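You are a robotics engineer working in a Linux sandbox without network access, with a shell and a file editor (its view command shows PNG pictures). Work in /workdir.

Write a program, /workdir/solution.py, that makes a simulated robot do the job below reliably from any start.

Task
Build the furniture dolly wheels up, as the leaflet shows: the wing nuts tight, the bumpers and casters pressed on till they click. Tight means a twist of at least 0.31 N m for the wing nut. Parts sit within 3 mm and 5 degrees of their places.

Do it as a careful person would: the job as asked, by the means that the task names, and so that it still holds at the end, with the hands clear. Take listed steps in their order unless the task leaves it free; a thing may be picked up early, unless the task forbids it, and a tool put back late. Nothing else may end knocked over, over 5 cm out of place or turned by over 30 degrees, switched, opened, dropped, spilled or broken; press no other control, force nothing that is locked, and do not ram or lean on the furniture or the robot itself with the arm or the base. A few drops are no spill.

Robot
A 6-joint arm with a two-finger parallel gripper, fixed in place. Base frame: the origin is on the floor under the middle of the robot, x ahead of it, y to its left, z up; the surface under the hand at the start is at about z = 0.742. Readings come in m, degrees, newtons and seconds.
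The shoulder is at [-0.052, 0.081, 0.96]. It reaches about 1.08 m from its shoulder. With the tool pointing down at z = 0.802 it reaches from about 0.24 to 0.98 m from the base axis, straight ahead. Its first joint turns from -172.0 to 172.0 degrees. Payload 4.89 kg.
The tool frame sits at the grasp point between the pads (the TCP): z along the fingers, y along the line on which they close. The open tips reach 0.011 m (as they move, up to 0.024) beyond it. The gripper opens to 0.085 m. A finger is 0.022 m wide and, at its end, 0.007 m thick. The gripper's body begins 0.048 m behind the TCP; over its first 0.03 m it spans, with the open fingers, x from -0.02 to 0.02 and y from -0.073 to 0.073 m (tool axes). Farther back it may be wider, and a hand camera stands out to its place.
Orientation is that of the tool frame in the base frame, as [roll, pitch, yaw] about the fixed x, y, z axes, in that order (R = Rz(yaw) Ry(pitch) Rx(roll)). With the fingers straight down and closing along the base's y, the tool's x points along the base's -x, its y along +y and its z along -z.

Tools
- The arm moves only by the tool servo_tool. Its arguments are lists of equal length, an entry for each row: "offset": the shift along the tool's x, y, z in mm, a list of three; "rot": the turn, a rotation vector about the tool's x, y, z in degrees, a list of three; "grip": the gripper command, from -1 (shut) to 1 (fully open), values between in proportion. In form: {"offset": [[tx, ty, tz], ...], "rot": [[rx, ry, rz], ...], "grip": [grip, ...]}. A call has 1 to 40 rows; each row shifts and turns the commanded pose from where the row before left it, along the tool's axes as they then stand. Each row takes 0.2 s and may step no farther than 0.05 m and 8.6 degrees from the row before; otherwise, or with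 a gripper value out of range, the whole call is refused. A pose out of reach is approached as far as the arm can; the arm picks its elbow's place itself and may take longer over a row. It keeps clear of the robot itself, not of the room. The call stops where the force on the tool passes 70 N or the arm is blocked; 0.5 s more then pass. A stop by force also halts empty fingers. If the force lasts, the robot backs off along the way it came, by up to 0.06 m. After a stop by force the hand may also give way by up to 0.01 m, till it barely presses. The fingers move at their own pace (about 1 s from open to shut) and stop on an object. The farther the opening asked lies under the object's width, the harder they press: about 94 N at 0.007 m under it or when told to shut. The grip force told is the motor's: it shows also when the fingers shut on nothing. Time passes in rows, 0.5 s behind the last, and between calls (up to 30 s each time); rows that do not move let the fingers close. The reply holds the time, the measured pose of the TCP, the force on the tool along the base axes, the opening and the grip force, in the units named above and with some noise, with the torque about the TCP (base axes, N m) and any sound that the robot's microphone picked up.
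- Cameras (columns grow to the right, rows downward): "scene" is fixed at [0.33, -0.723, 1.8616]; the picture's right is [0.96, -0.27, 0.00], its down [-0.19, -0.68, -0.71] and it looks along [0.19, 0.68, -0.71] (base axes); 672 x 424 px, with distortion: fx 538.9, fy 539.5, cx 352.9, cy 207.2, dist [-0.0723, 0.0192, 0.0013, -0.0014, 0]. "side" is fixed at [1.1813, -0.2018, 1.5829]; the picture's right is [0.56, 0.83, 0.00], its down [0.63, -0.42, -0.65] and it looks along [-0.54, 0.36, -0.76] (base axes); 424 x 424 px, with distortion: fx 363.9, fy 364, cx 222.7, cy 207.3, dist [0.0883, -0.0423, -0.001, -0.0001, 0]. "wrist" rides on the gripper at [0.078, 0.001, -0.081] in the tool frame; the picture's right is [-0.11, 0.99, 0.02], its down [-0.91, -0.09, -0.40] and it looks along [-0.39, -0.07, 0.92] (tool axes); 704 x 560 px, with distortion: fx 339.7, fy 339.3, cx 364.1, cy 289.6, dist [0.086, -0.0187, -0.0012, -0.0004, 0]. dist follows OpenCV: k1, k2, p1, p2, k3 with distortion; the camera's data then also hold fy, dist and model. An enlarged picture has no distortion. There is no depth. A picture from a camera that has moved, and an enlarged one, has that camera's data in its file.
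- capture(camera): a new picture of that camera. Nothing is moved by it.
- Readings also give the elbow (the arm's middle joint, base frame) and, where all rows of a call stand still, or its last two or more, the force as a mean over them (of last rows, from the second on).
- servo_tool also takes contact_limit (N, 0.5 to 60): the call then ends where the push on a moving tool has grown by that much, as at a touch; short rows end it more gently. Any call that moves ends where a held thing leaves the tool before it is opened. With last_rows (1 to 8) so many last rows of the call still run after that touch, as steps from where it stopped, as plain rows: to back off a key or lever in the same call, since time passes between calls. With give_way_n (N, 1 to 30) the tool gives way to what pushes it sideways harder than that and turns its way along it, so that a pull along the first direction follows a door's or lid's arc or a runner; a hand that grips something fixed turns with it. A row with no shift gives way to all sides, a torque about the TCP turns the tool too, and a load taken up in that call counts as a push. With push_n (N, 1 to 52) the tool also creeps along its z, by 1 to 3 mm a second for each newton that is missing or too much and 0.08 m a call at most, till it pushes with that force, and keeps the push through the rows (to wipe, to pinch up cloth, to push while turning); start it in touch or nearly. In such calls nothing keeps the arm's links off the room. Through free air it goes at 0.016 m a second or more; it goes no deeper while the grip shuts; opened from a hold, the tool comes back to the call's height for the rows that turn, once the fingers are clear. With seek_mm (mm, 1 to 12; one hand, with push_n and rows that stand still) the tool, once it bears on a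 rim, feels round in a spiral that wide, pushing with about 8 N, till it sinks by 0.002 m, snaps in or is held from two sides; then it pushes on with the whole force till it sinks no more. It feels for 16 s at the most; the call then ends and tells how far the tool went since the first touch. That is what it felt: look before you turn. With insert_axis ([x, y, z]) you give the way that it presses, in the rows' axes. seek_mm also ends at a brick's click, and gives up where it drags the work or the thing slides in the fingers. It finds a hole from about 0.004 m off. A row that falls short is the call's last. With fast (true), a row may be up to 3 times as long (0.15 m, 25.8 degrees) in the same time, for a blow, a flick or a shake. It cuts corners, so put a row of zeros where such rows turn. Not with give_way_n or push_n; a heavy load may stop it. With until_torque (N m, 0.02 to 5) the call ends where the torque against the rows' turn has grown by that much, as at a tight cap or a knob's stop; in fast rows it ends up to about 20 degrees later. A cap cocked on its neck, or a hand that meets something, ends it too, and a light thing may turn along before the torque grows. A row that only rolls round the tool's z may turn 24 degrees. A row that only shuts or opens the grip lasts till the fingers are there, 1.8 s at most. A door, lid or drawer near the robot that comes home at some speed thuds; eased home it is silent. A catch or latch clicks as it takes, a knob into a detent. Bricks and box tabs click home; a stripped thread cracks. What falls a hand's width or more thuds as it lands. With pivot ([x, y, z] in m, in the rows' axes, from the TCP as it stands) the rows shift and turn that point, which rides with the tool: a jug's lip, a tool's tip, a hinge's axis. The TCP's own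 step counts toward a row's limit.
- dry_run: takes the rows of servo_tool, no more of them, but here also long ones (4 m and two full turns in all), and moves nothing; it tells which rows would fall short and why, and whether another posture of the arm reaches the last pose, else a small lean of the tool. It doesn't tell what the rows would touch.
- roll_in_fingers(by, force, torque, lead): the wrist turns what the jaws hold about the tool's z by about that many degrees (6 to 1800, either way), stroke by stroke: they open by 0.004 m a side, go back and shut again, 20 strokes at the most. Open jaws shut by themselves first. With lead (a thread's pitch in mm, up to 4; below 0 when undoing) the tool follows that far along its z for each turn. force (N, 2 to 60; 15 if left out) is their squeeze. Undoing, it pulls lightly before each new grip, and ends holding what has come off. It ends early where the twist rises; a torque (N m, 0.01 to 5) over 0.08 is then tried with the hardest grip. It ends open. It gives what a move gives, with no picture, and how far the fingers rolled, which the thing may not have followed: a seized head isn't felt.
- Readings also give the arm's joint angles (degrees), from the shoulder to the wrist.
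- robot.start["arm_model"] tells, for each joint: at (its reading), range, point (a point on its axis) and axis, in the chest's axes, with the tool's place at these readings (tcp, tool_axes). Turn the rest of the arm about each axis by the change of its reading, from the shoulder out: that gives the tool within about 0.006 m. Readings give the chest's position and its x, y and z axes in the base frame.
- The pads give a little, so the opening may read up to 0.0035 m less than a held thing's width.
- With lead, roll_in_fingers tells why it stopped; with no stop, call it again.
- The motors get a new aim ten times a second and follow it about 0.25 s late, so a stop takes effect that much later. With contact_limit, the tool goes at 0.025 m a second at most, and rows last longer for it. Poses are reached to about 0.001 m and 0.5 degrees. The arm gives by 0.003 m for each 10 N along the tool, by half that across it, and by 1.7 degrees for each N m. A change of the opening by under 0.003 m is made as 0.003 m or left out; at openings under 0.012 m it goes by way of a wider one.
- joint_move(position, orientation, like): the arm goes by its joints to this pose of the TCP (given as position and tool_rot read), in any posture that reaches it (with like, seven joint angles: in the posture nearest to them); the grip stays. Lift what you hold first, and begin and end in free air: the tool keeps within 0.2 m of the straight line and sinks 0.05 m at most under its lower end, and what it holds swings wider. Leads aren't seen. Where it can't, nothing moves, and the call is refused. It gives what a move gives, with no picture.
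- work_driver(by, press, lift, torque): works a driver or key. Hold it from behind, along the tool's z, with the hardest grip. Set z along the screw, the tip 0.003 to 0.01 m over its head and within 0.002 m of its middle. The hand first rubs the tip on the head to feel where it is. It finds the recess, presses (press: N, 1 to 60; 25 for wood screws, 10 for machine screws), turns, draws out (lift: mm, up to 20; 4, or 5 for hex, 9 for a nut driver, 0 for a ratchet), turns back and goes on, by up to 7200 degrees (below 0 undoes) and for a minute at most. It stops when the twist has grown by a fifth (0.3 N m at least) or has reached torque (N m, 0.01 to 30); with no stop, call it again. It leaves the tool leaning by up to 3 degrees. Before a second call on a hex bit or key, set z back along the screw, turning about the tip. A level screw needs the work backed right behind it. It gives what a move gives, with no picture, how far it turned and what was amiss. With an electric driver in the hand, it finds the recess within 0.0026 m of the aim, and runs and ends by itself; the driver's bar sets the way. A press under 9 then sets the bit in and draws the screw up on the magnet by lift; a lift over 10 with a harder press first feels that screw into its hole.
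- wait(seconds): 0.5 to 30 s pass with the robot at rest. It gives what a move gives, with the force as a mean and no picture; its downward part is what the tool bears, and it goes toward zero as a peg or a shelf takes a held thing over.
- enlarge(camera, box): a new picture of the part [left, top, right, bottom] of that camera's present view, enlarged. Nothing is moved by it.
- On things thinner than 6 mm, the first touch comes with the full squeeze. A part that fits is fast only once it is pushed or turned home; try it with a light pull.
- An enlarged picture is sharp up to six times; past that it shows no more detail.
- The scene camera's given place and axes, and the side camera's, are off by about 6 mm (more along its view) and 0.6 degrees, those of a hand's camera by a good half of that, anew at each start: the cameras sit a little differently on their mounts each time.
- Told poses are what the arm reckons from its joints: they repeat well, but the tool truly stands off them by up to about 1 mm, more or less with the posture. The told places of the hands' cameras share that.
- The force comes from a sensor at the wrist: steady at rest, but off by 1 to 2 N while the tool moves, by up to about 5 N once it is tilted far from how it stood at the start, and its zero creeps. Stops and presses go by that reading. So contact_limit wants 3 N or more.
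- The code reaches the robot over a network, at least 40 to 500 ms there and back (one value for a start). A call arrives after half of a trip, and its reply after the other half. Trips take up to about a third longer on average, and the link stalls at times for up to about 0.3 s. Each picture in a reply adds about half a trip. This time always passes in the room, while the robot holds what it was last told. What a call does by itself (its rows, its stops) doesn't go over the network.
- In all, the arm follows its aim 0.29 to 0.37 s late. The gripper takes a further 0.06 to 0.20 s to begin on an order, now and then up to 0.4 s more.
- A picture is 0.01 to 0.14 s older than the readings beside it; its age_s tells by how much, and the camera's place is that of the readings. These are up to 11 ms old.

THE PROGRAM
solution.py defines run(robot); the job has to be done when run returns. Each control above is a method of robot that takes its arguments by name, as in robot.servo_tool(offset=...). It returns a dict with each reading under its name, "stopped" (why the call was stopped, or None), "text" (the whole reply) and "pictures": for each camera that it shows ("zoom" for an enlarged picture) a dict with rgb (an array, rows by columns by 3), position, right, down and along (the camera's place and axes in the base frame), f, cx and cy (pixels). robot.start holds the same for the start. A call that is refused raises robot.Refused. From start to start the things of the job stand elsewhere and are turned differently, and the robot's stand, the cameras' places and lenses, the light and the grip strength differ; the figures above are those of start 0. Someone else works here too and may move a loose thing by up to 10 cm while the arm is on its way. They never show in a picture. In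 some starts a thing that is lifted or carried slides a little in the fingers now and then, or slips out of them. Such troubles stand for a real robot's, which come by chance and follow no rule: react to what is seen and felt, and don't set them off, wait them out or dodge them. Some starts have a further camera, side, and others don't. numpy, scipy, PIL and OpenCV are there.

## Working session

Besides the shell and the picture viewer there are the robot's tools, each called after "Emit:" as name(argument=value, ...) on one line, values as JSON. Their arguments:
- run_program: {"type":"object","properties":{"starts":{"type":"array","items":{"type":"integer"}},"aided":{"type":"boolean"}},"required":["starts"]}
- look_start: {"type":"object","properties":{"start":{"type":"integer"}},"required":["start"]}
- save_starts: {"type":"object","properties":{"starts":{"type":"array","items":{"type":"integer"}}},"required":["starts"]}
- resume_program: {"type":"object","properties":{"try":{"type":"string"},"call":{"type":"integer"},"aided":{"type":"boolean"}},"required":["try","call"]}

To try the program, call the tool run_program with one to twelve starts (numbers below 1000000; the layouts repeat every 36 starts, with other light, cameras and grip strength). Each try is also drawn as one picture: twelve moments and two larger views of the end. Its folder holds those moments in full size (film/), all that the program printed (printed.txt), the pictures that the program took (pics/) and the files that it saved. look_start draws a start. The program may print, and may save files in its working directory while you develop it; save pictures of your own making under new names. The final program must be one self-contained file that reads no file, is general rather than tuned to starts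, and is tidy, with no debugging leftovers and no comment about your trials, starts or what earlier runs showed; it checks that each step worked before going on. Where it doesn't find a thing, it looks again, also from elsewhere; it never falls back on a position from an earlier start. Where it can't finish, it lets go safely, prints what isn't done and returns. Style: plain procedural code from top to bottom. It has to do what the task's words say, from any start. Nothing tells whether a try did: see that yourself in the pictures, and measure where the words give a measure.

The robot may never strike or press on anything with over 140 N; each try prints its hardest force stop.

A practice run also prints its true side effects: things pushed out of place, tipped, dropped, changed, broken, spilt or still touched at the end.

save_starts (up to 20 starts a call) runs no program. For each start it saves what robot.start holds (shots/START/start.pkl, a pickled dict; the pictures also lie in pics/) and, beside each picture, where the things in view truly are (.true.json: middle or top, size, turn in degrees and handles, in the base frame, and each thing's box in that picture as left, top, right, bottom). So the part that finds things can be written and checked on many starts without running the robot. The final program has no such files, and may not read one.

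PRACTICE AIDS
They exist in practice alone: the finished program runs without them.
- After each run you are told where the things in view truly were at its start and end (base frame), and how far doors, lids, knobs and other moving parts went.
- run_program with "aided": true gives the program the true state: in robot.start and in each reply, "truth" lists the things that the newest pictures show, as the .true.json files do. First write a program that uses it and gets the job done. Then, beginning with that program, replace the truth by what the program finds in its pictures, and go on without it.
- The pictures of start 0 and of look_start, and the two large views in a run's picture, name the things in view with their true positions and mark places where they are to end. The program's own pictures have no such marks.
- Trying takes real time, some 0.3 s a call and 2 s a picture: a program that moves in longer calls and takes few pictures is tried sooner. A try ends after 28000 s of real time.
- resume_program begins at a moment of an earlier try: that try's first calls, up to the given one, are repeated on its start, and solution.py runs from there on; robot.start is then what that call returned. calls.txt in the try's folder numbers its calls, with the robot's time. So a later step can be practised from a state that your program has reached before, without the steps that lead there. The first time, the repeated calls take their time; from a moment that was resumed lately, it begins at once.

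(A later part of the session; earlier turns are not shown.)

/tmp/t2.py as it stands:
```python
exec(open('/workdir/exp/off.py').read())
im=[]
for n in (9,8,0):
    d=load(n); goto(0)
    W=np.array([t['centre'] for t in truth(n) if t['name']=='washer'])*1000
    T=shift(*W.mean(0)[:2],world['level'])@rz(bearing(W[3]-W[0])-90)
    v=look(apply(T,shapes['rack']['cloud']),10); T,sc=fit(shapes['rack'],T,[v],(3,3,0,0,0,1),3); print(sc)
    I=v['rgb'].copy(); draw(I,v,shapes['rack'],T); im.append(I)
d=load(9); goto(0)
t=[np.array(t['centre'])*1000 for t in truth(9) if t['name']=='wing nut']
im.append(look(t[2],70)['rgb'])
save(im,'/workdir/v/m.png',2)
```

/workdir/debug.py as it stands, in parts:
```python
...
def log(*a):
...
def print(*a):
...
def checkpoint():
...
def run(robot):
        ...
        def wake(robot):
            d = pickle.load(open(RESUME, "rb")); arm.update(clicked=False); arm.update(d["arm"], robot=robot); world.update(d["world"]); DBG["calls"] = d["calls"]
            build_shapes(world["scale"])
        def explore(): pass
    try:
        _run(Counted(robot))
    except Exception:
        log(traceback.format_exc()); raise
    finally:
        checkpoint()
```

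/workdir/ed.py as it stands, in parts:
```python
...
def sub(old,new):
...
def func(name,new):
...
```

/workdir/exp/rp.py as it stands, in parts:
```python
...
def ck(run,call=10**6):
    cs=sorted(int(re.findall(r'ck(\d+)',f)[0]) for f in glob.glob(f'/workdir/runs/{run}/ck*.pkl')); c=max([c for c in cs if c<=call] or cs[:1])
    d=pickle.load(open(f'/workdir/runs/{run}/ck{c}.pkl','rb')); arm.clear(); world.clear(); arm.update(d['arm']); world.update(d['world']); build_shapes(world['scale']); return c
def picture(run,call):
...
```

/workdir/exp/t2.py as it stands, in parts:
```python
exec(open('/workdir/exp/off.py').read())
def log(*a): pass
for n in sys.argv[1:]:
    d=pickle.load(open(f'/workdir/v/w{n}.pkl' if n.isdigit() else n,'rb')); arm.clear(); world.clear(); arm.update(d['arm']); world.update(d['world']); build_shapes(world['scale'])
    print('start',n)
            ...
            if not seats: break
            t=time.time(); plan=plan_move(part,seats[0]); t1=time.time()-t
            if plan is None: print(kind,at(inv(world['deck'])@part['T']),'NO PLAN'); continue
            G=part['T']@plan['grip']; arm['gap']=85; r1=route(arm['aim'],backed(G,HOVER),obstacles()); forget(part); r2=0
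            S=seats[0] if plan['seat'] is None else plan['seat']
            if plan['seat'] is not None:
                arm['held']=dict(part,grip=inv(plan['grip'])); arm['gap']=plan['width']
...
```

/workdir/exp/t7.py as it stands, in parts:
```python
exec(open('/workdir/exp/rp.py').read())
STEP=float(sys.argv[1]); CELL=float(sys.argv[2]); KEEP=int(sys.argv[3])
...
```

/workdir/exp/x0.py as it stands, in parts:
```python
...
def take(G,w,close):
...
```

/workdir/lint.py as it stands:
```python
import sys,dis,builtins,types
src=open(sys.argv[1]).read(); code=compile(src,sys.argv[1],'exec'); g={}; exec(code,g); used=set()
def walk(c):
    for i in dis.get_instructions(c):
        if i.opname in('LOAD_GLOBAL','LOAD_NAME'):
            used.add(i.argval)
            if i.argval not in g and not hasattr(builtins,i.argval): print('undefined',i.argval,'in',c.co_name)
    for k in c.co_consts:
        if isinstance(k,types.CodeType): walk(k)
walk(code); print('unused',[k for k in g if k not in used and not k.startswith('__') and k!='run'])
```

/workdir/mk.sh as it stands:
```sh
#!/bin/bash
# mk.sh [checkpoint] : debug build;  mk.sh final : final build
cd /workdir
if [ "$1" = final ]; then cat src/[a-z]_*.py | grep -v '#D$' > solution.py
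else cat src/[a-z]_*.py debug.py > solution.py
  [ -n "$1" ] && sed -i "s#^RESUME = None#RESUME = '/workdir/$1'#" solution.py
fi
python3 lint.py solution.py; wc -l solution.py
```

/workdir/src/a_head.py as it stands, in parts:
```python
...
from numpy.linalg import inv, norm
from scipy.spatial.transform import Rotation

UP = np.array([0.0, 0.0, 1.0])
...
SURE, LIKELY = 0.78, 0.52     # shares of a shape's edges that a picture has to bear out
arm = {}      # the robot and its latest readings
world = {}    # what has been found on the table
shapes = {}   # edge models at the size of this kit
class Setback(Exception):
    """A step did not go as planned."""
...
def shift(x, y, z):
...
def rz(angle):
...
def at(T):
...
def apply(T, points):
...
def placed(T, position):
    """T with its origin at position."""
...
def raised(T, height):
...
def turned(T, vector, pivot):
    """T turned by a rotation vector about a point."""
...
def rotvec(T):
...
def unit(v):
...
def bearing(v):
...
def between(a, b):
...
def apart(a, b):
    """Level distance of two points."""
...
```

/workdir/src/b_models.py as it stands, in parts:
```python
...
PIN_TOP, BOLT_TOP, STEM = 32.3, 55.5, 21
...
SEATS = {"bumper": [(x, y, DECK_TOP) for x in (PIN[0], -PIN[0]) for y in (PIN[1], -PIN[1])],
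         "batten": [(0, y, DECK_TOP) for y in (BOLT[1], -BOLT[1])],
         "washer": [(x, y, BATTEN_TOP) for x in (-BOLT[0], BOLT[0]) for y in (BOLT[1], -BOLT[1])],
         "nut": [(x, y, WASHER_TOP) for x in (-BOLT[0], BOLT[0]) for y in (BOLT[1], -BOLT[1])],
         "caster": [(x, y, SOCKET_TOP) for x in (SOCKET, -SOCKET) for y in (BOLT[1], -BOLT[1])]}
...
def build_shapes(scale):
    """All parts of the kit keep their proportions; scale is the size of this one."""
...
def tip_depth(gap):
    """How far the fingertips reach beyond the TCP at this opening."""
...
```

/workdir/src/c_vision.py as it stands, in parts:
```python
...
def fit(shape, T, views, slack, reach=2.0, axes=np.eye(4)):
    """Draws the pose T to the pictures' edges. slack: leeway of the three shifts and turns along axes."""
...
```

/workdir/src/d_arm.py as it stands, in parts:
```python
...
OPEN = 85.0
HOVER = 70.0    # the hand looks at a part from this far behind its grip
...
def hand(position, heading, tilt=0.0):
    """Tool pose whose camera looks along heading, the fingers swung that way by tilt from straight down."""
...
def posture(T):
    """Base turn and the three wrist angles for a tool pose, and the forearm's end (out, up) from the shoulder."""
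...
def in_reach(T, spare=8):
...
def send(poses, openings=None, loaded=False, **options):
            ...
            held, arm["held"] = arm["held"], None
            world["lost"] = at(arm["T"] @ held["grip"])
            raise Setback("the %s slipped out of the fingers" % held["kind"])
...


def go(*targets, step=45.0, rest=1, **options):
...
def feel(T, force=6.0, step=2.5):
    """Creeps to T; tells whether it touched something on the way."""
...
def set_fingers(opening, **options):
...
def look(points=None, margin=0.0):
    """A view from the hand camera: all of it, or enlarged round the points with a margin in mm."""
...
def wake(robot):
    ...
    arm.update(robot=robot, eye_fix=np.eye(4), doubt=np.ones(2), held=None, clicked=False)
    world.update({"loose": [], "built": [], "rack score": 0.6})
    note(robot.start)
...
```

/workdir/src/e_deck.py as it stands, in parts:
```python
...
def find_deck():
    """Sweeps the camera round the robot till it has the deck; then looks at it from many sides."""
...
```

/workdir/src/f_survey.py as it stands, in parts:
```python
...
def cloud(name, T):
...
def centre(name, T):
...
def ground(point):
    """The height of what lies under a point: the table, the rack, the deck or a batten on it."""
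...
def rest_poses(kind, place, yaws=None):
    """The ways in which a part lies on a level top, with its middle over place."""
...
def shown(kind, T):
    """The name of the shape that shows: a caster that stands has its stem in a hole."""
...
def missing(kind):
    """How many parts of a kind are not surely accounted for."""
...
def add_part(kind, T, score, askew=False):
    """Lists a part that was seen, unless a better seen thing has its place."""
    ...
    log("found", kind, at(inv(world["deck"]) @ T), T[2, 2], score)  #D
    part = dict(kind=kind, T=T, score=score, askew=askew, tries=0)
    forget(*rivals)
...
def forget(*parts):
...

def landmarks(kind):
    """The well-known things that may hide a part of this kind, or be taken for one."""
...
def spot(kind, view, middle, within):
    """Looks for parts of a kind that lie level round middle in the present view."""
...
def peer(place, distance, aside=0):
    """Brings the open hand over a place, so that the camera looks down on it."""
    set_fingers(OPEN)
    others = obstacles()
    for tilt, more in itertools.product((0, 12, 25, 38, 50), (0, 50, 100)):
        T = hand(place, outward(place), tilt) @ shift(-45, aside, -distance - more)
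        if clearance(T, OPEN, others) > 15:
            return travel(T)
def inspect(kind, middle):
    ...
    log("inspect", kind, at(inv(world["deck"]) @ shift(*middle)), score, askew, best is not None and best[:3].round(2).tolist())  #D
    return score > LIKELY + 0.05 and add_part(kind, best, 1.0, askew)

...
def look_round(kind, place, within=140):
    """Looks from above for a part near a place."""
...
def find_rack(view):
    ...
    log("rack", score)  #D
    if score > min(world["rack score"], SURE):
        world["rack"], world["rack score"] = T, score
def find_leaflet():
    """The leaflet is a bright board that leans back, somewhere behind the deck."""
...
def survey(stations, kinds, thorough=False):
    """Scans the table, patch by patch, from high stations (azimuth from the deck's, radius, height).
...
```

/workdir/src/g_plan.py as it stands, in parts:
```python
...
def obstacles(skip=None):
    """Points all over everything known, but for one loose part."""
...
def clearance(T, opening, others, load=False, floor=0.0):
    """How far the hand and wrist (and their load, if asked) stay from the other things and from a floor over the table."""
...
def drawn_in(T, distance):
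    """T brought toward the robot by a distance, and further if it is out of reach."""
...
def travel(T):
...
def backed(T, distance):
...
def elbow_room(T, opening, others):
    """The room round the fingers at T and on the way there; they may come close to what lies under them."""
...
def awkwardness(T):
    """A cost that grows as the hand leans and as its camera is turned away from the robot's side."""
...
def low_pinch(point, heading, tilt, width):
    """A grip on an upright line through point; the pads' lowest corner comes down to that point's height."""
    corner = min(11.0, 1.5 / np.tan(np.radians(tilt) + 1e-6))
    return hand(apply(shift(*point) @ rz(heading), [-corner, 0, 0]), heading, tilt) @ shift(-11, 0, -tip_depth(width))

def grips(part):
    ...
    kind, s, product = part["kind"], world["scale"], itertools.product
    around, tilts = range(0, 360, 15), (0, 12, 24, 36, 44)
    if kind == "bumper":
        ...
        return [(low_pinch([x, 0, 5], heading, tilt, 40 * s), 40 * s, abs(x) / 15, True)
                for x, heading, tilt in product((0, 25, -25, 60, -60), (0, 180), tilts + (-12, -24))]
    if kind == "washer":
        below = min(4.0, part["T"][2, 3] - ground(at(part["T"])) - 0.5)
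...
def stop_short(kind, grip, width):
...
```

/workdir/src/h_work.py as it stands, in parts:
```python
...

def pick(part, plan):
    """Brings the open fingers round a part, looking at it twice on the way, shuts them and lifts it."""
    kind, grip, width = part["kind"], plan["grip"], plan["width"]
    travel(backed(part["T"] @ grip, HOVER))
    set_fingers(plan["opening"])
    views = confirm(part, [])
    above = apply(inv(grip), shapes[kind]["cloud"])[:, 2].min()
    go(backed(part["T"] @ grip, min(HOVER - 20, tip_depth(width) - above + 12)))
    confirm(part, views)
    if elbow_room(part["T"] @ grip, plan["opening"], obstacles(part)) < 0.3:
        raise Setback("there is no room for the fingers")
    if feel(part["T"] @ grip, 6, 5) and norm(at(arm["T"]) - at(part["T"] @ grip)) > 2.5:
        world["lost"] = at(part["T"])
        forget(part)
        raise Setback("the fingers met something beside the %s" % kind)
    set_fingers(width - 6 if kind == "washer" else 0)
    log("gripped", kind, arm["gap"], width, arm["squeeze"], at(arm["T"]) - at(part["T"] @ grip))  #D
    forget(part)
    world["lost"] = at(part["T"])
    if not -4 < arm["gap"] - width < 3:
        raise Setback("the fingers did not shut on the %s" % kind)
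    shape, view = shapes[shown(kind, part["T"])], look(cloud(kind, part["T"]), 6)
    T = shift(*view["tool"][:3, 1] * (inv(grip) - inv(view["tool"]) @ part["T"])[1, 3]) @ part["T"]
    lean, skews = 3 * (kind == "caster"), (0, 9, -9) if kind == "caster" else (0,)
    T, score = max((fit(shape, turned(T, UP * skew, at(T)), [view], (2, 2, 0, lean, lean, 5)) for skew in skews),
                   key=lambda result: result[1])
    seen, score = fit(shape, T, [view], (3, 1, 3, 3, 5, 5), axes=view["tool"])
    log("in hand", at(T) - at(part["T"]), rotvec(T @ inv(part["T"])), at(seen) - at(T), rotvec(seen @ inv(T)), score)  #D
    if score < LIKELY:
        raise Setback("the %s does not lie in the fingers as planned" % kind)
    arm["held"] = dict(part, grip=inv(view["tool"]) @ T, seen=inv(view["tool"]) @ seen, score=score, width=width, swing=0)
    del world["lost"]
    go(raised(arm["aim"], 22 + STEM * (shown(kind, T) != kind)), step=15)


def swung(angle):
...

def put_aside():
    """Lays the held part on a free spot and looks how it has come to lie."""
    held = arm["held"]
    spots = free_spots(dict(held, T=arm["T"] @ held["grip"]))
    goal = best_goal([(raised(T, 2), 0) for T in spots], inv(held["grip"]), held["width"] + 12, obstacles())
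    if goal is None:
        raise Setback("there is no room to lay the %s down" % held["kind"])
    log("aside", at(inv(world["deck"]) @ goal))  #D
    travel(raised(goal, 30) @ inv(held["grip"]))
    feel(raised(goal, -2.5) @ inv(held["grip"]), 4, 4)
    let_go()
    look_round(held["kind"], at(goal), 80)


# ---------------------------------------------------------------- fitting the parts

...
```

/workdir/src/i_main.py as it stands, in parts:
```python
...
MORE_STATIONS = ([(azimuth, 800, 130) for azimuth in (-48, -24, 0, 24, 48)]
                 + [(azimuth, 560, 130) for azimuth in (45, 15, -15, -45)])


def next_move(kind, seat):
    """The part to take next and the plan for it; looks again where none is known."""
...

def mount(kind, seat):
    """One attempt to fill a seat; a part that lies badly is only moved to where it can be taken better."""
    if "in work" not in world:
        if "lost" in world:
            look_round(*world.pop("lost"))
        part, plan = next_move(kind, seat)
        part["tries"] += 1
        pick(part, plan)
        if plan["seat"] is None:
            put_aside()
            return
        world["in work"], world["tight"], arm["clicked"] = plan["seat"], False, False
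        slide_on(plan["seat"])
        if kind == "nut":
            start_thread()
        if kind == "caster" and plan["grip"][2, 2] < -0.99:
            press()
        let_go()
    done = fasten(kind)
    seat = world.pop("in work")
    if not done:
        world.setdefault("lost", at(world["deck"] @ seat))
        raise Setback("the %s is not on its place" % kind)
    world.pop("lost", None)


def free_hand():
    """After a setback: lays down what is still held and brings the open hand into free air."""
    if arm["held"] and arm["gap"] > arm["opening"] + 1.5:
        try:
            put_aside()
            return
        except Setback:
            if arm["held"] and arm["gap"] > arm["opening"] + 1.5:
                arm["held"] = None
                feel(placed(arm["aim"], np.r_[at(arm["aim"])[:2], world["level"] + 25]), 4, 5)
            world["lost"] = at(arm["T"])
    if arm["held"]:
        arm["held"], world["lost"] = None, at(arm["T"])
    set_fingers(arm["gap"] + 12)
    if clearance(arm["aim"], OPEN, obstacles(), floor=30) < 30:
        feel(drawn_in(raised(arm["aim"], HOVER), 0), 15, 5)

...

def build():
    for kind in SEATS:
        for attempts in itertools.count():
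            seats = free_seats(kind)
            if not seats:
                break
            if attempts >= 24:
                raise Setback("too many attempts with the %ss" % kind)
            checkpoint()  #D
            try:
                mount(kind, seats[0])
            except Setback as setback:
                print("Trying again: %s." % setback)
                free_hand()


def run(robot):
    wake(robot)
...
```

```bash
cd /workdir && python3 - <<'E'
from ed import *
sub('''    if score > min(world["rack score"], SURE):''','''    if score > world["rack score"]:''')
sub('''    set_fingers(OPEN)
    for station in stations:
        if all(missing(kind) <= 0 for kind in kinds):
            break
''','''    world["rack score"] = min(world["rack score"], 0.72)
    for station in stations:
        if all(missing(kind) <= 0 for kind in kinds):
            break
        set_fingers(OPEN)
''')
sub('from scipy.spatial.transform import Rotation','from scipy.spatial import KDTree\nfrom scipy.spatial.transform import Rotation')
sub('world["lost"] = at(arm["T"] @ held["grip"])','world["lost"] = held["kind"], at(arm["T"] @ held["grip"])')
sub('''        forget(part)
        world["lost"] = pivot
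''','''        lose(part)
''')
sub('''def landmarks(kind):''','''def lose(part):
    """Strikes a part off the list, and notes where to look for it first."""
    forget(part)
    world["lost"] = part["kind"], centre(part["kind"], part["T"])


def landmarks(kind):''')
func('pick','''
def pick(part, plan):
    """Brings the open fingers round a part, looking at it twice on the way, shuts them and lifts it."""
    kind, grip, width = part["kind"], plan["grip"], plan["width"]
    travel(backed(part["T"] @ grip, HOVER))
    set_fingers(plan["opening"])
    views = confirm(part, [])
    above = apply(inv(grip), shapes[kind]["cloud"])[:, 2].min()
    go(backed(part["T"] @ grip, min(HOVER - 20, tip_depth(width) - above + 12)))
    confirm(part, views)
    if elbow_room(part["T"] @ grip, plan["opening"], obstacles(part)) < 0.3:
        raise Setback("there is no room for the fingers")
    lose(part)
    if feel(part["T"] @ grip, 6, 5) and norm(at(arm["T"]) - at(part["T"] @ grip)) > 2.5:
        raise Setback("the fingers met something beside the %s" % kind)
    set_fingers(width - 6 if kind == "washer" else 0)
    log("gripped", kind, arm["gap"], width, arm["squeeze"], at(arm["T"]) - at(part["T"] @ grip))  #D
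    if not (arm["opening"] + 2 if plan["seat"] is None else width - 4) < arm["gap"] < width + 3:
        raise Setback("the fingers did not shut on the %s" % kind)
    shape, view = shapes[shown(kind, part["T"])], look(cloud(kind, part["T"]), 6)
    T = shift(*view["tool"][:3, 1] * (inv(grip) - inv(view["tool"]) @ part["T"])[1, 3]) @ part["T"]
    lean, skews = (3, (0, 9, -9, 18, -18)) if kind == "caster" or part["askew"] else (0, (0,))
    T, score = max((fit(shape, turned(T, UP * skew, at(T)), [view], (2, 2, 0, lean, lean, 5)) for skew in skews),
                   key=lambda result: result[1])
    seen, score = fit(shape, T, [view], (3, 1, 3, 3, 5, 5), axes=view["tool"])
    log("in hand", at(T) - at(part["T"]), rotvec(T @ inv(part["T"])), at(seen) - at(T), rotvec(seen @ inv(T)), score)  #D
    if score < LIKELY:
        plan["seat"] = None
    arm["held"] = dict(part, grip=inv(view["tool"]) @ T, seen=inv(view["tool"]) @ seen, score=score, width=width, swing=0)
    if part["askew"] and feel(raised(arm["aim"], 15), 6):
        let_go()
        raise Setback("the %s is caught" % kind)
    del world["lost"]
    go(raised(view["tool"], 22 + STEM * (shown(kind, T) != kind)), step=15)
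''')
func('put_aside','''
def put_aside():
    """Lays the held part on a free spot and looks how it has come to lie."""
    held = arm["held"]
    kind, grip = held["kind"], inv(held["grip"])
    spots = free_spots(dict(held, T=arm["T"] @ held["grip"]))
    goal = best_goal(tipped(kind, spots, grip), grip, held["width"] + 12, obstacles())
    if goal is None:
        raise Setback("there is no room to lay the %s down" % kind)
    log("aside", at(inv(world["deck"]) @ goal), goal[2, :3], posture(goal @ grip)[0])  #D
    travel(raised(goal, 30) @ grip)
    feel(raised(goal, -2.5) @ grip, 4, 4)
    let_go()
    look_round(kind, at(goal), 80)
''')
func('free_spots','''
def rough_grips(part):
    """Level pinches across whatever a part offers as it lies; they only serve to move it."""
    points, found = apply(part["T"], shapes[part["kind"]]["points"]), []
    for heading in bearing(part["T"][:3, 0]) + np.arange(0, 360, 10):
        local = apply(rz(-heading), points)
        left, right = (local[side * local[:, 1] > (side * local[:, 1]).max() - 0.7].mean(0) for side in (1, -1))
        width, slant = np.ptp(local[:, 1]), between(left - right, np.array([0, 1, 0]))
        low = max(min(left[2], right[2]) - 6, local[:, 2].min() + 1, ground(points.mean(0)) + 0.8)
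        for along, tilt in itertools.product((0, 6, -6), (0, 20, -20, 35, -35, -50)) if width < 70 and slant < 25 else ():
            point = apply(rz(heading), [(left[0] + right[0]) / 2 + along, (left[1] + right[1]) / 2, low])
            found.append((inv(part["T"]) @ low_pinch(point, heading, tilt, width), width, 3 + slant / 5 + abs(along) / 2, False))
    return found


def free_spots(part):
    """Rest poses for a part on bare bits of the table that the hand reaches with ease."""
    kind, others, spots = part["kind"], KDTree(obstacles(part)[:, :2]), []
    poses = rest_poses(kind, np.zeros(3), range(0, 360, 20))
    outlines = np.array([cloud(kind, T)[::15, :2] for T in poses])
    for place in apply(world["bench"], np.mgrid[-600:601:30, -240:241:30, 0:1].reshape(3, -1).T):
        inside = cv2.pointPolygonTest(world["table"], tuple(place[:2]), True) - 0.7 * shapes[kind]["radius"]
        if 450 < apart(place, arm["base"]) < 850 and inside > 10 and others.query(place[:2])[0] > 30:
            rooms = others.query(outlines + place[:2])[0].min(1)
            cost = apart(place, at(part["T"])) - 15 * np.minimum(rooms, 45).mean() - 2 * min(inside, 60)
            spots.append((cost, len(spots), [shift(*place) @ T for T, room in zip(poses, rooms) if room > 8]))
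    return [T for _, _, choice in sorted(spot for spot in spots if spot[2])[:7:3] for T in choice]


def tipped(kind, spots, grip):
    """(pose, cost) just over the spots, tipped where a hand in this grip would lean too far: the part topples back."""
    options = []
    for T, limit in itertools.product(spots, (50, 33)):
        fingers = (T @ grip)[:3, 2]
        excess = np.clip(between(fingers, -UP) - limit, 0, 45)
        P = turned(T, excess * unit(np.cross(fingers, -UP)), centre(kind, T))
        options.append((raised(P, 2 + cloud(kind, T)[:, 2].min() - cloud(kind, P)[:, 2].min()), excess / 6))
    return options
''')
sub('''    corner = min(11.0, 1.5 / np.tan(np.radians(tilt) + 1e-6))
    return hand(apply(shift(*point) @ rz(heading), [-corner, 0, 0]), heading, tilt) @ shift(-11, 0, -tip_depth(width))''',
'''    side, corner = np.copysign(1, tilt), min(11.0, 1.5 / np.tan(np.radians(abs(tilt)) + 1e-6))
    return hand(apply(shift(*point) @ rz(heading), [-side * corner, 0, 0]), heading, tilt) @ shift(-11 * side, 0, -tip_depth(width))''')
func('goals','''
def goals(kind, grip, seat):
    """Where a part may go in this grip: (pose on the deck, cost). A lying caster may be stood up in any free socket."""
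    if kind == "batten":
        return [(seat @ rz(yaw), 0) for yaw in (0, 180)]
    if kind == "caster" and grip[2, 2] < -0.99:
        return [(seat, 0)]
    seats = free_seats(kind) if kind == "caster" else [seat]
    return [(T @ rz(yaw), 3 * (apart(at(T), at(seat)) > 1)) for T in seats for yaw in range(0, 360, 10)]
''')
func('plan_move','''
def plan_move(part, seat=None):
    """How to take a part, and where to: onto the seat, or else to a spot where it can be taken better; or None."""
    kind, others, options, spots = part["kind"], obstacles(part), [], None
    faces = rest_poses(kind, np.zeros(3), [0])
    for (grip, width, cost, fits), spare in itertools.product(grips(part) + rough_grips(part), (14, 7)):
        T, fits = part["T"] @ grip, fits and seat is not None and not part["askew"]
        if T[2, 2] < -0.55 and in_reach(T, 12):
            detour = 0 if fits else 12 + max(0, min(between((face @ grip)[:3, 2], -UP) for face in faces) - 40) / 5
            options.append((cost + awkwardness(T) + detour + 2 * (spare < 14), len(options), grip, width, fits, spare))
    best = None
    for cost, _, grip, width, fits, spare in sorted(options):
        if best and cost >= best["cost"]:
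            break
        room = elbow_room(part["T"] @ grip, width + spare, others)
        cost += 1.5 * max(0, 6 - room) + 10 * sum(norm((part["T"] @ grip - T) * [30, 30, 30, 1]) < 12 for T in world["tried"])
        if room < 1 or best and cost >= best["cost"]:
            continue
        if fits:
            short = stop_short(kind, grip, width)
            ends = [(raised(world["deck"] @ T, short), extra) for T, extra in goals(kind, grip, seat)]
            goal = best_goal(ends, grip, width + 12, others)
            goal = None if goal is None else inv(world["deck"]) @ raised(goal, -short)
        else:
            spots = spots or free_spots(part)
            goal = best_goal(tipped(kind, spots, grip), grip, width + 12, others)
        if goal is not None:
            best = dict(cost=cost, grip=grip, width=width, opening=width + spare, room=room, seat=goal if fits else None)
    return best
''')
sub('{"loose": [], "built": [], "rack score": 0.6}','{"loose": [], "built": [], "tried": [], "rack score": 0.6}')
sub('''    return score > LIKELY + 0.05 and add_part(kind, best, 1.0, askew)''','''    if score > LIKELY + 0.05:
        add_part(kind, best, 1.0, askew and shown(kind, best) == kind)''')
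sub('''    around, tilts = range(0, 360, 15), (0, 12, 24, 36, 44)''','''    around, tilts = range(0, 360, 15), (0, 12, -12, 24, -24, 36, 44)''')
sub('(0, 180), tilts + (-12, -24))]\n    if kind == "washer"','(0, 180), tilts)]\n    if kind == "washer"')
sub('(0, 180), tilts + (-12, -24))]','(0, 180), tilts)]')
sub('''                 + [(azimuth, 560, 130) for azimuth in (45, 15, -15, -45)])
''','''                 + [(azimuth, 560, 130) for azimuth in (45, 15, -15, -45)])
SEARCHES = ((NEAR_STATIONS, False), (NEAR_STATIONS, True), (MORE_STATIONS, False), (MORE_STATIONS, True))
''')
func('next_move','''
def beside(kind, T, gap):
    """The loose parts that come within gap of a part in this pose, seen from above."""
    tree = KDTree(cloud(kind, T)[:, :2])
    return [part for part in world["loose"] if tree.query(cloud(part["kind"], part["T"])[:, :2])[0].min() < gap]


def next_move(kind, seat):
    """The part to take next and the plan for it: one that is in the way, else one of the kind; looks again for those."""
    for stations, thorough in (([], False),) + SEARCHES:
        survey(stations, [kind], thorough)
        parts = [part for part in world["loose"] if part["kind"] == kind]
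        parts.sort(key=lambda part: (part["T"][2, 2] < 0.98, apart(at(part["T"]), arm["base"])))
        neighbours = [other for part in parts for other in beside(kind, part["T"], 40) if other["kind"] != kind]
        strays = [part for part in beside("deck", world["deck"], 3) if part["T"][2, 3] > world["level"] + 15]
        for part in beside(kind, world["deck"] @ seat, 6) + strays + parts + neighbours:
            plan = plan_move(part, seat if part["kind"] == kind else None)
            log("plan", part["kind"], at(inv(world["deck"]) @ part["T"]).round(), *((plan["width"], plan["room"], plan["cost"], posture(part["T"] @ plan["grip"])[0].round(), plan["seat"] is not None and posture(world["deck"] @ plan["seat"] @ plan["grip"])[0].round()) if plan else [None]))  #D
            if plan:
                return part, plan
    return None, None
''')
func('mount','''
def mount(kind, seat):
    """One attempt to fill a seat; a part that lies badly is only moved. Tells whether there was anything to try."""
    if "in work" not in world:
        if "lost" in world:
            look_round(*world.pop("lost"))
        part, plan = next_move(kind, seat)
        if not plan:
            return False
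        world["tried"].append(part["T"] @ plan["grip"])
        pick(part, plan)
        world["tried"].clear()
        if plan["seat"] is None:
            put_aside()
            return True
        world["in work"], world["tight"], arm["clicked"] = plan["seat"], False, False
        slide_on(plan["seat"])
        if kind == "nut":
            start_thread()
        if kind == "caster" and plan["grip"][2, 2] < -0.99:
            press()
        let_go()
    done = fasten(kind)
    seat = world.pop("in work")
    if not done:
        world.setdefault("lost", (kind, at(world["deck"] @ seat)))
        raise Setback("the %s is not on its place" % kind)
    world.pop("lost", None)
    return True
''')
func('free_hand','''
def free_hand():
    """After a setback: lays down what is still held and brings the open hand into free air."""
    try:
        if arm["held"]:
            world.pop("in work", None)
            return put_aside()
    except Setback:
        held, arm["held"] = arm["held"], None
        if held:
            feel(placed(arm["aim"], np.r_[at(arm["aim"])[:2], world["level"] + 25]), 4, 5)
            world["lost"] = held["kind"], at(arm["T"] @ held["grip"])
    set_fingers(arm["gap"] + 12)
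    if clearance(arm["aim"], OPEN, obstacles(), floor=30) < 30:
        feel(drawn_in(raised(arm["aim"], HOVER), 0), 15, 5)
''')
func('explore','''
def explore():
    if not find_deck():
        raise Setback("the deck is not to be seen")
    find_leaflet()
    for stations, thorough in SEARCHES[:2]:
        survey(stations, list(SEATS), thorough)
    world["table"] = cv2.convexHull(obstacles()[:, :2].astype(np.float32))
''')
func('build','''
def build():
    for kind in SEATS:
        for _ in range(30):
            if not free_seats(kind):
                break
            checkpoint()  #D
            try:
                if not mount(kind, free_seats(kind)[0]):
                    print("No %s is found that the hand can take." % kind)
                    return
            except Setback as setback:
                print("Trying again: %s." % setback)
                free_hand()
        if free_seats(kind):
            raise Setback("too many attempts with the %ss" % kind)
''')
sub(', askew=askew, tries=0)',', askew=askew)')
s=open('debug.py').read()
s=s.replace('''            build_shapes(world["scale"])''','''            build_shapes(world["scale"]); upgrade()''')
s+='''
def upgrade():
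    for k, v in {"tried": [], "rack score": 0.7, "bench": world["deck"]}.items(): world.setdefault(k, v)
    for p in world["loose"]: p.setdefault("askew", False)
    if "lost" in world and not isinstance(world["lost"], tuple): world["lost"] = next(k for k in SEATS if free_seats(k)), world["lost"]
    world.setdefault("tight", False)
'''
open('debug.py','w').write(s)
open('exp/off.py','a').write(s[s.index('\ndef upgrade'):])
s=open('exp/t2.py').read().replace("build_shapes(world['scale'])","build_shapes(world['scale']); upgrade()"); open('exp/t2.py','w').write(s)
s=open('exp/rp.py').read().replace("build_shapes(world['scale']);","build_shapes(world['scale']); upgrade();"); open('exp/rp.py','w').write(s)
E
./mk.sh; f(){ ls runs/016_start$1/ck*.pkl | sort -V | head -1; }; (python3 exp/t2.py $(f 9) $(f 1) $(f 3) $(f 4) $(f 5) $(f 6) $(f 7) > v/o1.txt &  python3 exp/t2.py $(f 8) $(f 10) $(f 11) $(f 12) $(f 13) 0 2 14 > v/o2.txt; wait); cat v/o1.txt v/o2.txt | grep -e start -e FETCH -e "NO PLAN" -e None -e Error -e "caster.*up-\?0.[0-8]" | sed 's/  */ /g; s/np.float64//g' | cut -c1-150
```

```text
unused []
1774 solution.py
start runs/016_start9/ck148.pkl
nut [429. 130. 8.] up1.0 cost 13.5 room 7.4 [ 2. 6. 11. -61.] FETCH [105, 0] 0.1 0.0 s
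nut [360. 285. -0.] up1.0 cost 25.7 room 15.8 [ 9. 48. 17. 165.] FETCH [78, 0] 0.1 0.0 s
caster [519. 63. 17.] up-0.0 cost 2.0 room 10.2 [ -8. 7. 13. -55.] [ 3. -75. 36. -2.] [95, 130] 0.7 0.1 s
caster [ -43. -179. 17.] up-0.0 cost 13.5 room 12.2 [ 37. 1. -11. 71.] FETCH [101, 0] 0.4 0.0 s
caster [ 66. 211. 17.] up-0.0 cost 1.8 room 6.4 [30. 14. -3. 22.] [ 60. -63. -64. -35.] [190, 155] 0.7 0.1 s
caster [253. 228. 17.] up-0.0 cost 16.3 room 10.8 [ 16. 13. 11. -92.] FETCH [103, 0] 0.2 0.0 s
start runs/016_start1/ck121.pkl
nut [217. 214. -0.] up1.0 cost 15.0 room 7.1 [ 1. 4. 24. -81.] FETCH [93, 0] 0.2 0.0 s
nut [418. 245. -0.] up1.0 cost 14.2 room 15.4 [ -4. 11. 4. -21.] FETCH [101, 0] 0.2 0.0 s
caster [ 153. -183. 17.] up-0.0 cost 3.7 room 5.9 [ -15. -9. 10. -120.] [ 49. -74. -42. -6.] [95, 184] 0.3 0.1 s
caster [294. 260. 16.] up-0.0 cost 13.6 room 10.8 [ 5. 7. -7. 36.] FETCH [214, 0] 0.5 0.0 s
start runs/016_start3/ck242.pkl
caster [137. 210. 17.] up-0.0 cost 1.2 room 12.6 [ 24. -2. 2. -87.] [ 67. -90. -66. -10.] [98, 155] 0.3 0.2 s
caster [510. 150. 17.] up-0.0 cost 14.3 room 10.8 [ 7. 21. -9. 17.] FETCH [97, 0] 0.4 0.0 s
caster [ 2. -197. 17.] up-0.0 cost 2.6 room 7.1 [ 43. -2. -14. 92.] [ 7. -78. 29. -19.] [190, 157] 0.7 0.1 s
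caster [314. 206. 18.] up-0.0 cost 13.0 room 13.7 [17. 9. -2. -3.] FETCH [103, 0] 0.4 0.0 s
start runs/016_start4/ck133.pkl
caster [250. 237. 17.] up-0.1 cost 0.8 room 12.5 [ 4. 2. 2. -55.] [ 51. -90. -52. -10.] [97, 150] 0.2 0.1 s
caster [505. 3. 17.] up-0.0 cost 1.3 room 12.9 [-20. 0. 3. -95.] [ 52. -90. -71. -10.] [97, 150] 0.3 0.1 s
caster [515. 114. 17.] up-0.0 cost 2.4 room 9.5 [-18. -2. 14. -88.] [ -6. -74. 42. 1.] [185, 128] 0.5 0.2 s
caster [108. 174. 17.] up-0.0 cost 3.4 room 10.5 [ 10. -11. 10. -142.] [ -3. -78. 16. -7.] [95, 218] 0.4 0.2 s
start runs/016_start5/ck120.pkl
caster [ 191. -165. 16.] up-0.0 cost 15.5 room 13.0 [10. 4. -9. 80.] FETCH [105, 0] 0.4 0.0 s
caster [265. 198. 16.] up-0.0 cost 1.7 room 9.0 [ 19. 1. -3. 118.] [ 67. -90. -49. -10.] [97, 152] 0.3 0.1 s
caster [491. -55. 16.] up-0.0 cost 3.7 room 10.3 [ -15. -13. 4. -157.] [ 27. -71. 52. 5.] [187, 185] 0.3 0.1 s
start runs/016_start6/ck292.pkl
caster [405. 248. 16.] up-0.0 cost 13.0 room 12.4 [-23. 9. -3. 19.] FETCH [101, 0] 0.9 0.0 s
caster [493. 46. 16.] up-0.0 cost 0.9 room 10.8 [-42. -1. 3. -60.] [ 29. -90. -43. -10.] [97, 147] 0.2 0.1 s
caster [513. -39. 16.] up-0.0 cost 2.4 room 11.8 [ -47. -2. 2. -149.] [ 31. -90. -61. -10.] [182, 177] 0.2 0.1 s
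start runs/016_start7/ck129.pkl
caster [484. 174. 15.] up-0.0 cost 1.0 room 10.4 [14. 3. -2. 73.] [ 85. -90. -55. -10.] [97, 174] 0.2 0.1 s
caster [ 15. 180. 15.] up-0.0 cost 2.4 room 6.1 [ 56. 1. -14. 95.] [ 20. -76. 31. -3.] [94, 176] 0.7 0.1 s
caster [ 84. -192. 15.] up-0.0 cost 3.8 room 7.9 [ 52. -12. -8. 150.] [ 80. -65. -63. -48.] [94, 176] 0.3 0.2 s
start runs/016_start8/ck172.pkl
caster [-15. 167. 17.] up-0.0 cost 5.6 room 3.2 [ 18. -2. 2. -99.] [ 49. -90. -71. -10.] [97, 151] 0.4 0.2 s
caster [276. 225. 16.] up-0.0 cost 14.4 room 9.6 [ 8. 18. -14. 28.] FETCH [96, 0] 0.3 0.0 s
caster [453. 192. 17.] up-0.0 cost 15.3 room 9.7 [-4. 33. -3. 5.] FETCH [186, 0] 0.3 0.0 s
start runs/016_start10/ck134.pkl
caster [ 198. -214. 16.] up-0.0 cost 13.2 room 11.7 [ 3. 10. 4. -37.] FETCH [101, 0] 0.4 0.0 s
caster [-58. 184. 17.] up-0.0 cost 4.9 room 5.0 [ 36. 0. 3. -33.] [ 68. -90. -60. 5.] [97, 125] 0.3 0.1 s
caster [500. -41. 16.] up-0.0 cost 3.8 room 9.7 [ -9. -14. 3. -160.] [ 28. -71. 51. 5.] [185, 183] 0.2 0.1 s
start runs/016_start11/ck134.pkl
caster [524. 16. 17.] up-0.0 cost 1.4 room 13.0 [ -9. 0. 3. -101.] [ 66. -90. -62. -10.] [97, 152] 0.3 0.1 s
caster [-11. 204. 17.] up-0.0 cost 2.0 room 6.8 [38. 15. -4. 20.] [ 8. -78. 25. -20.] [95, 184] 0.7 0.1 s
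caster [262. 238. 17.] up-0.0 cost 12.9 room 11.7 [ 22. 2. -3. -65.] FETCH [189, 0] 0.5 0.1 s
start runs/016_start12/ck135.pkl
caster [ 195. -171. 18.] up-0.0 cost 0.6 room 13.0 [ 8. 3. 1. 11.] [ 67. -90. -58. -10.] [98, 185] 0.3 0.1 s
caster [501. 38. 17.] up-0.0 cost 3.1 room 6.3 [ 2. -8. -12. 117.] [ 6. -75. 45. -15.] [95, 157] 1.0 0.1 s
caster [290. 338. 17.] up-0.0 cost 17.6 room 6.9 [ 15. 28. 10. -89.] FETCH [96, 0] 0.3 0.0 s
caster [ 56. 205. 18.] up-0.1 cost 2.3 room 8.6 [ 38. 3. -15. 79.] [ 27. -70. 53. 6.] [95, 157] 0.4 0.1 s
start runs/016_start13/ck135.pkl
nut [ 265. -183. 0.] up1.0 cost 16.8 room 7.3 [-25. 0. -0. -66.] FETCH [103, 0] 0.4 0.0 s
caster [ 193. -173. 17.] up-0.0 cost 15.3 room 5.3 [ -25. -3. 10. -119.] FETCH [101, 0] 0.8 0.0 s
caster [ 72. 167. 17.] up-0.0 cost 3.4 room 6.2 [ 19. -3. -13. 113.] [ 46. -72. -47. -8.] [95, 186] 0.4 0.2 s
start 0
nut [210.05 490.29 -0. ] NO PLAN
caster [ 25. -174. 17.] up-0.1 cost 1.0 room 12.4 [ -1. 3. 2. -63.] [ 51. -90. -53. -10.] [97, 153] 0.1 0.1 s
start 2
nut [399. 208. -0.] up1.0 cost 15.4 room 16.0 [ 10. 24. 5. -11.] FETCH [98, 0] 0.1 0.0 s
caster [277. 246. 18.] up-0.1 cost 1.8 room 11.2 [20. 15. -3. 18.] [ 60. -73. -47. -3.] [95, 159] 0.1 0.1 s
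start 14
nut [441. 134. 9.] up1.0 cost 13.2 room 7.4 [20. 12. 0. -2.] FETCH [105, 0] 0.1 0.0 s
caster [350. 262. 18.] up-0.0 cost 1.7 room 11.0 [ 27. 13. 5. -12.] [ 19. -70. 52. 5.] [95, 159] 0.1 0.2 s
caster [528. 23. 18.] up-0.0 cost 0.9 room 13.0 [ 7. -1. 3. -61.] [ 78. -90. -60. -10.] [98, 186] 0.2 0.1 s
caster [-43. 199. 18.] up-0.1 cost 2.7 room 6.5 [55. 13. -6. 18.] [ 16. -78. 35. -32.] [95, 158] 0.3 0.1 s
caster [ -3. 342. 18.] up-0.0 cost 17.5 room 7.1 [51. 30. 0. 74.] FETCH [95, 0] 0.3 0.0 s
```

```bash
cd /workdir && ls && cat mk.sh && wc -l src/* debug.py solution.py && ls runs | tail -20
```

```text
debug.py
ed.py
exp
lg.sh
lint.py
mk.sh
mont.py
pics
pm.py
runs
shots
solution.py
src
start0
v
#!/bin/bash
# mk.sh [checkpoint] : debug build;  mk.sh final : final build
cd /workdir
if [ "$1" = final ]; then cat src/[a-z]_*.py | grep -v '#D$' > solution.py
else cat src/[a-z]_*.py debug.py > solution.py
  [ -n "$1" ] && sed -i "s#^RESUME = None#RESUME = '/workdir/$1'#" solution.py
fi
python3 lint.py solution.py; wc -l solution.py
    98 src/a_head.py
   159 src/b_models.py
   180 src/c_vision.py
   168 src/d_arm.py
    88 src/e_deck.py
   314 src/f_survey.py
   237 src/g_plan.py
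   366 src/h_work.py
   120 src/i_main.py
    44 debug.py
  1774 solution.py
  3548 total
013_start9
014_start0
014_start2
015_start0
016_start1
016_start10
016_start11
016_start12
016_start13
016_start3
016_start4
016_start5
016_start6
016_start7
016_start8
016_start9
017_start10
018_start5
019_start4
020_start10
```

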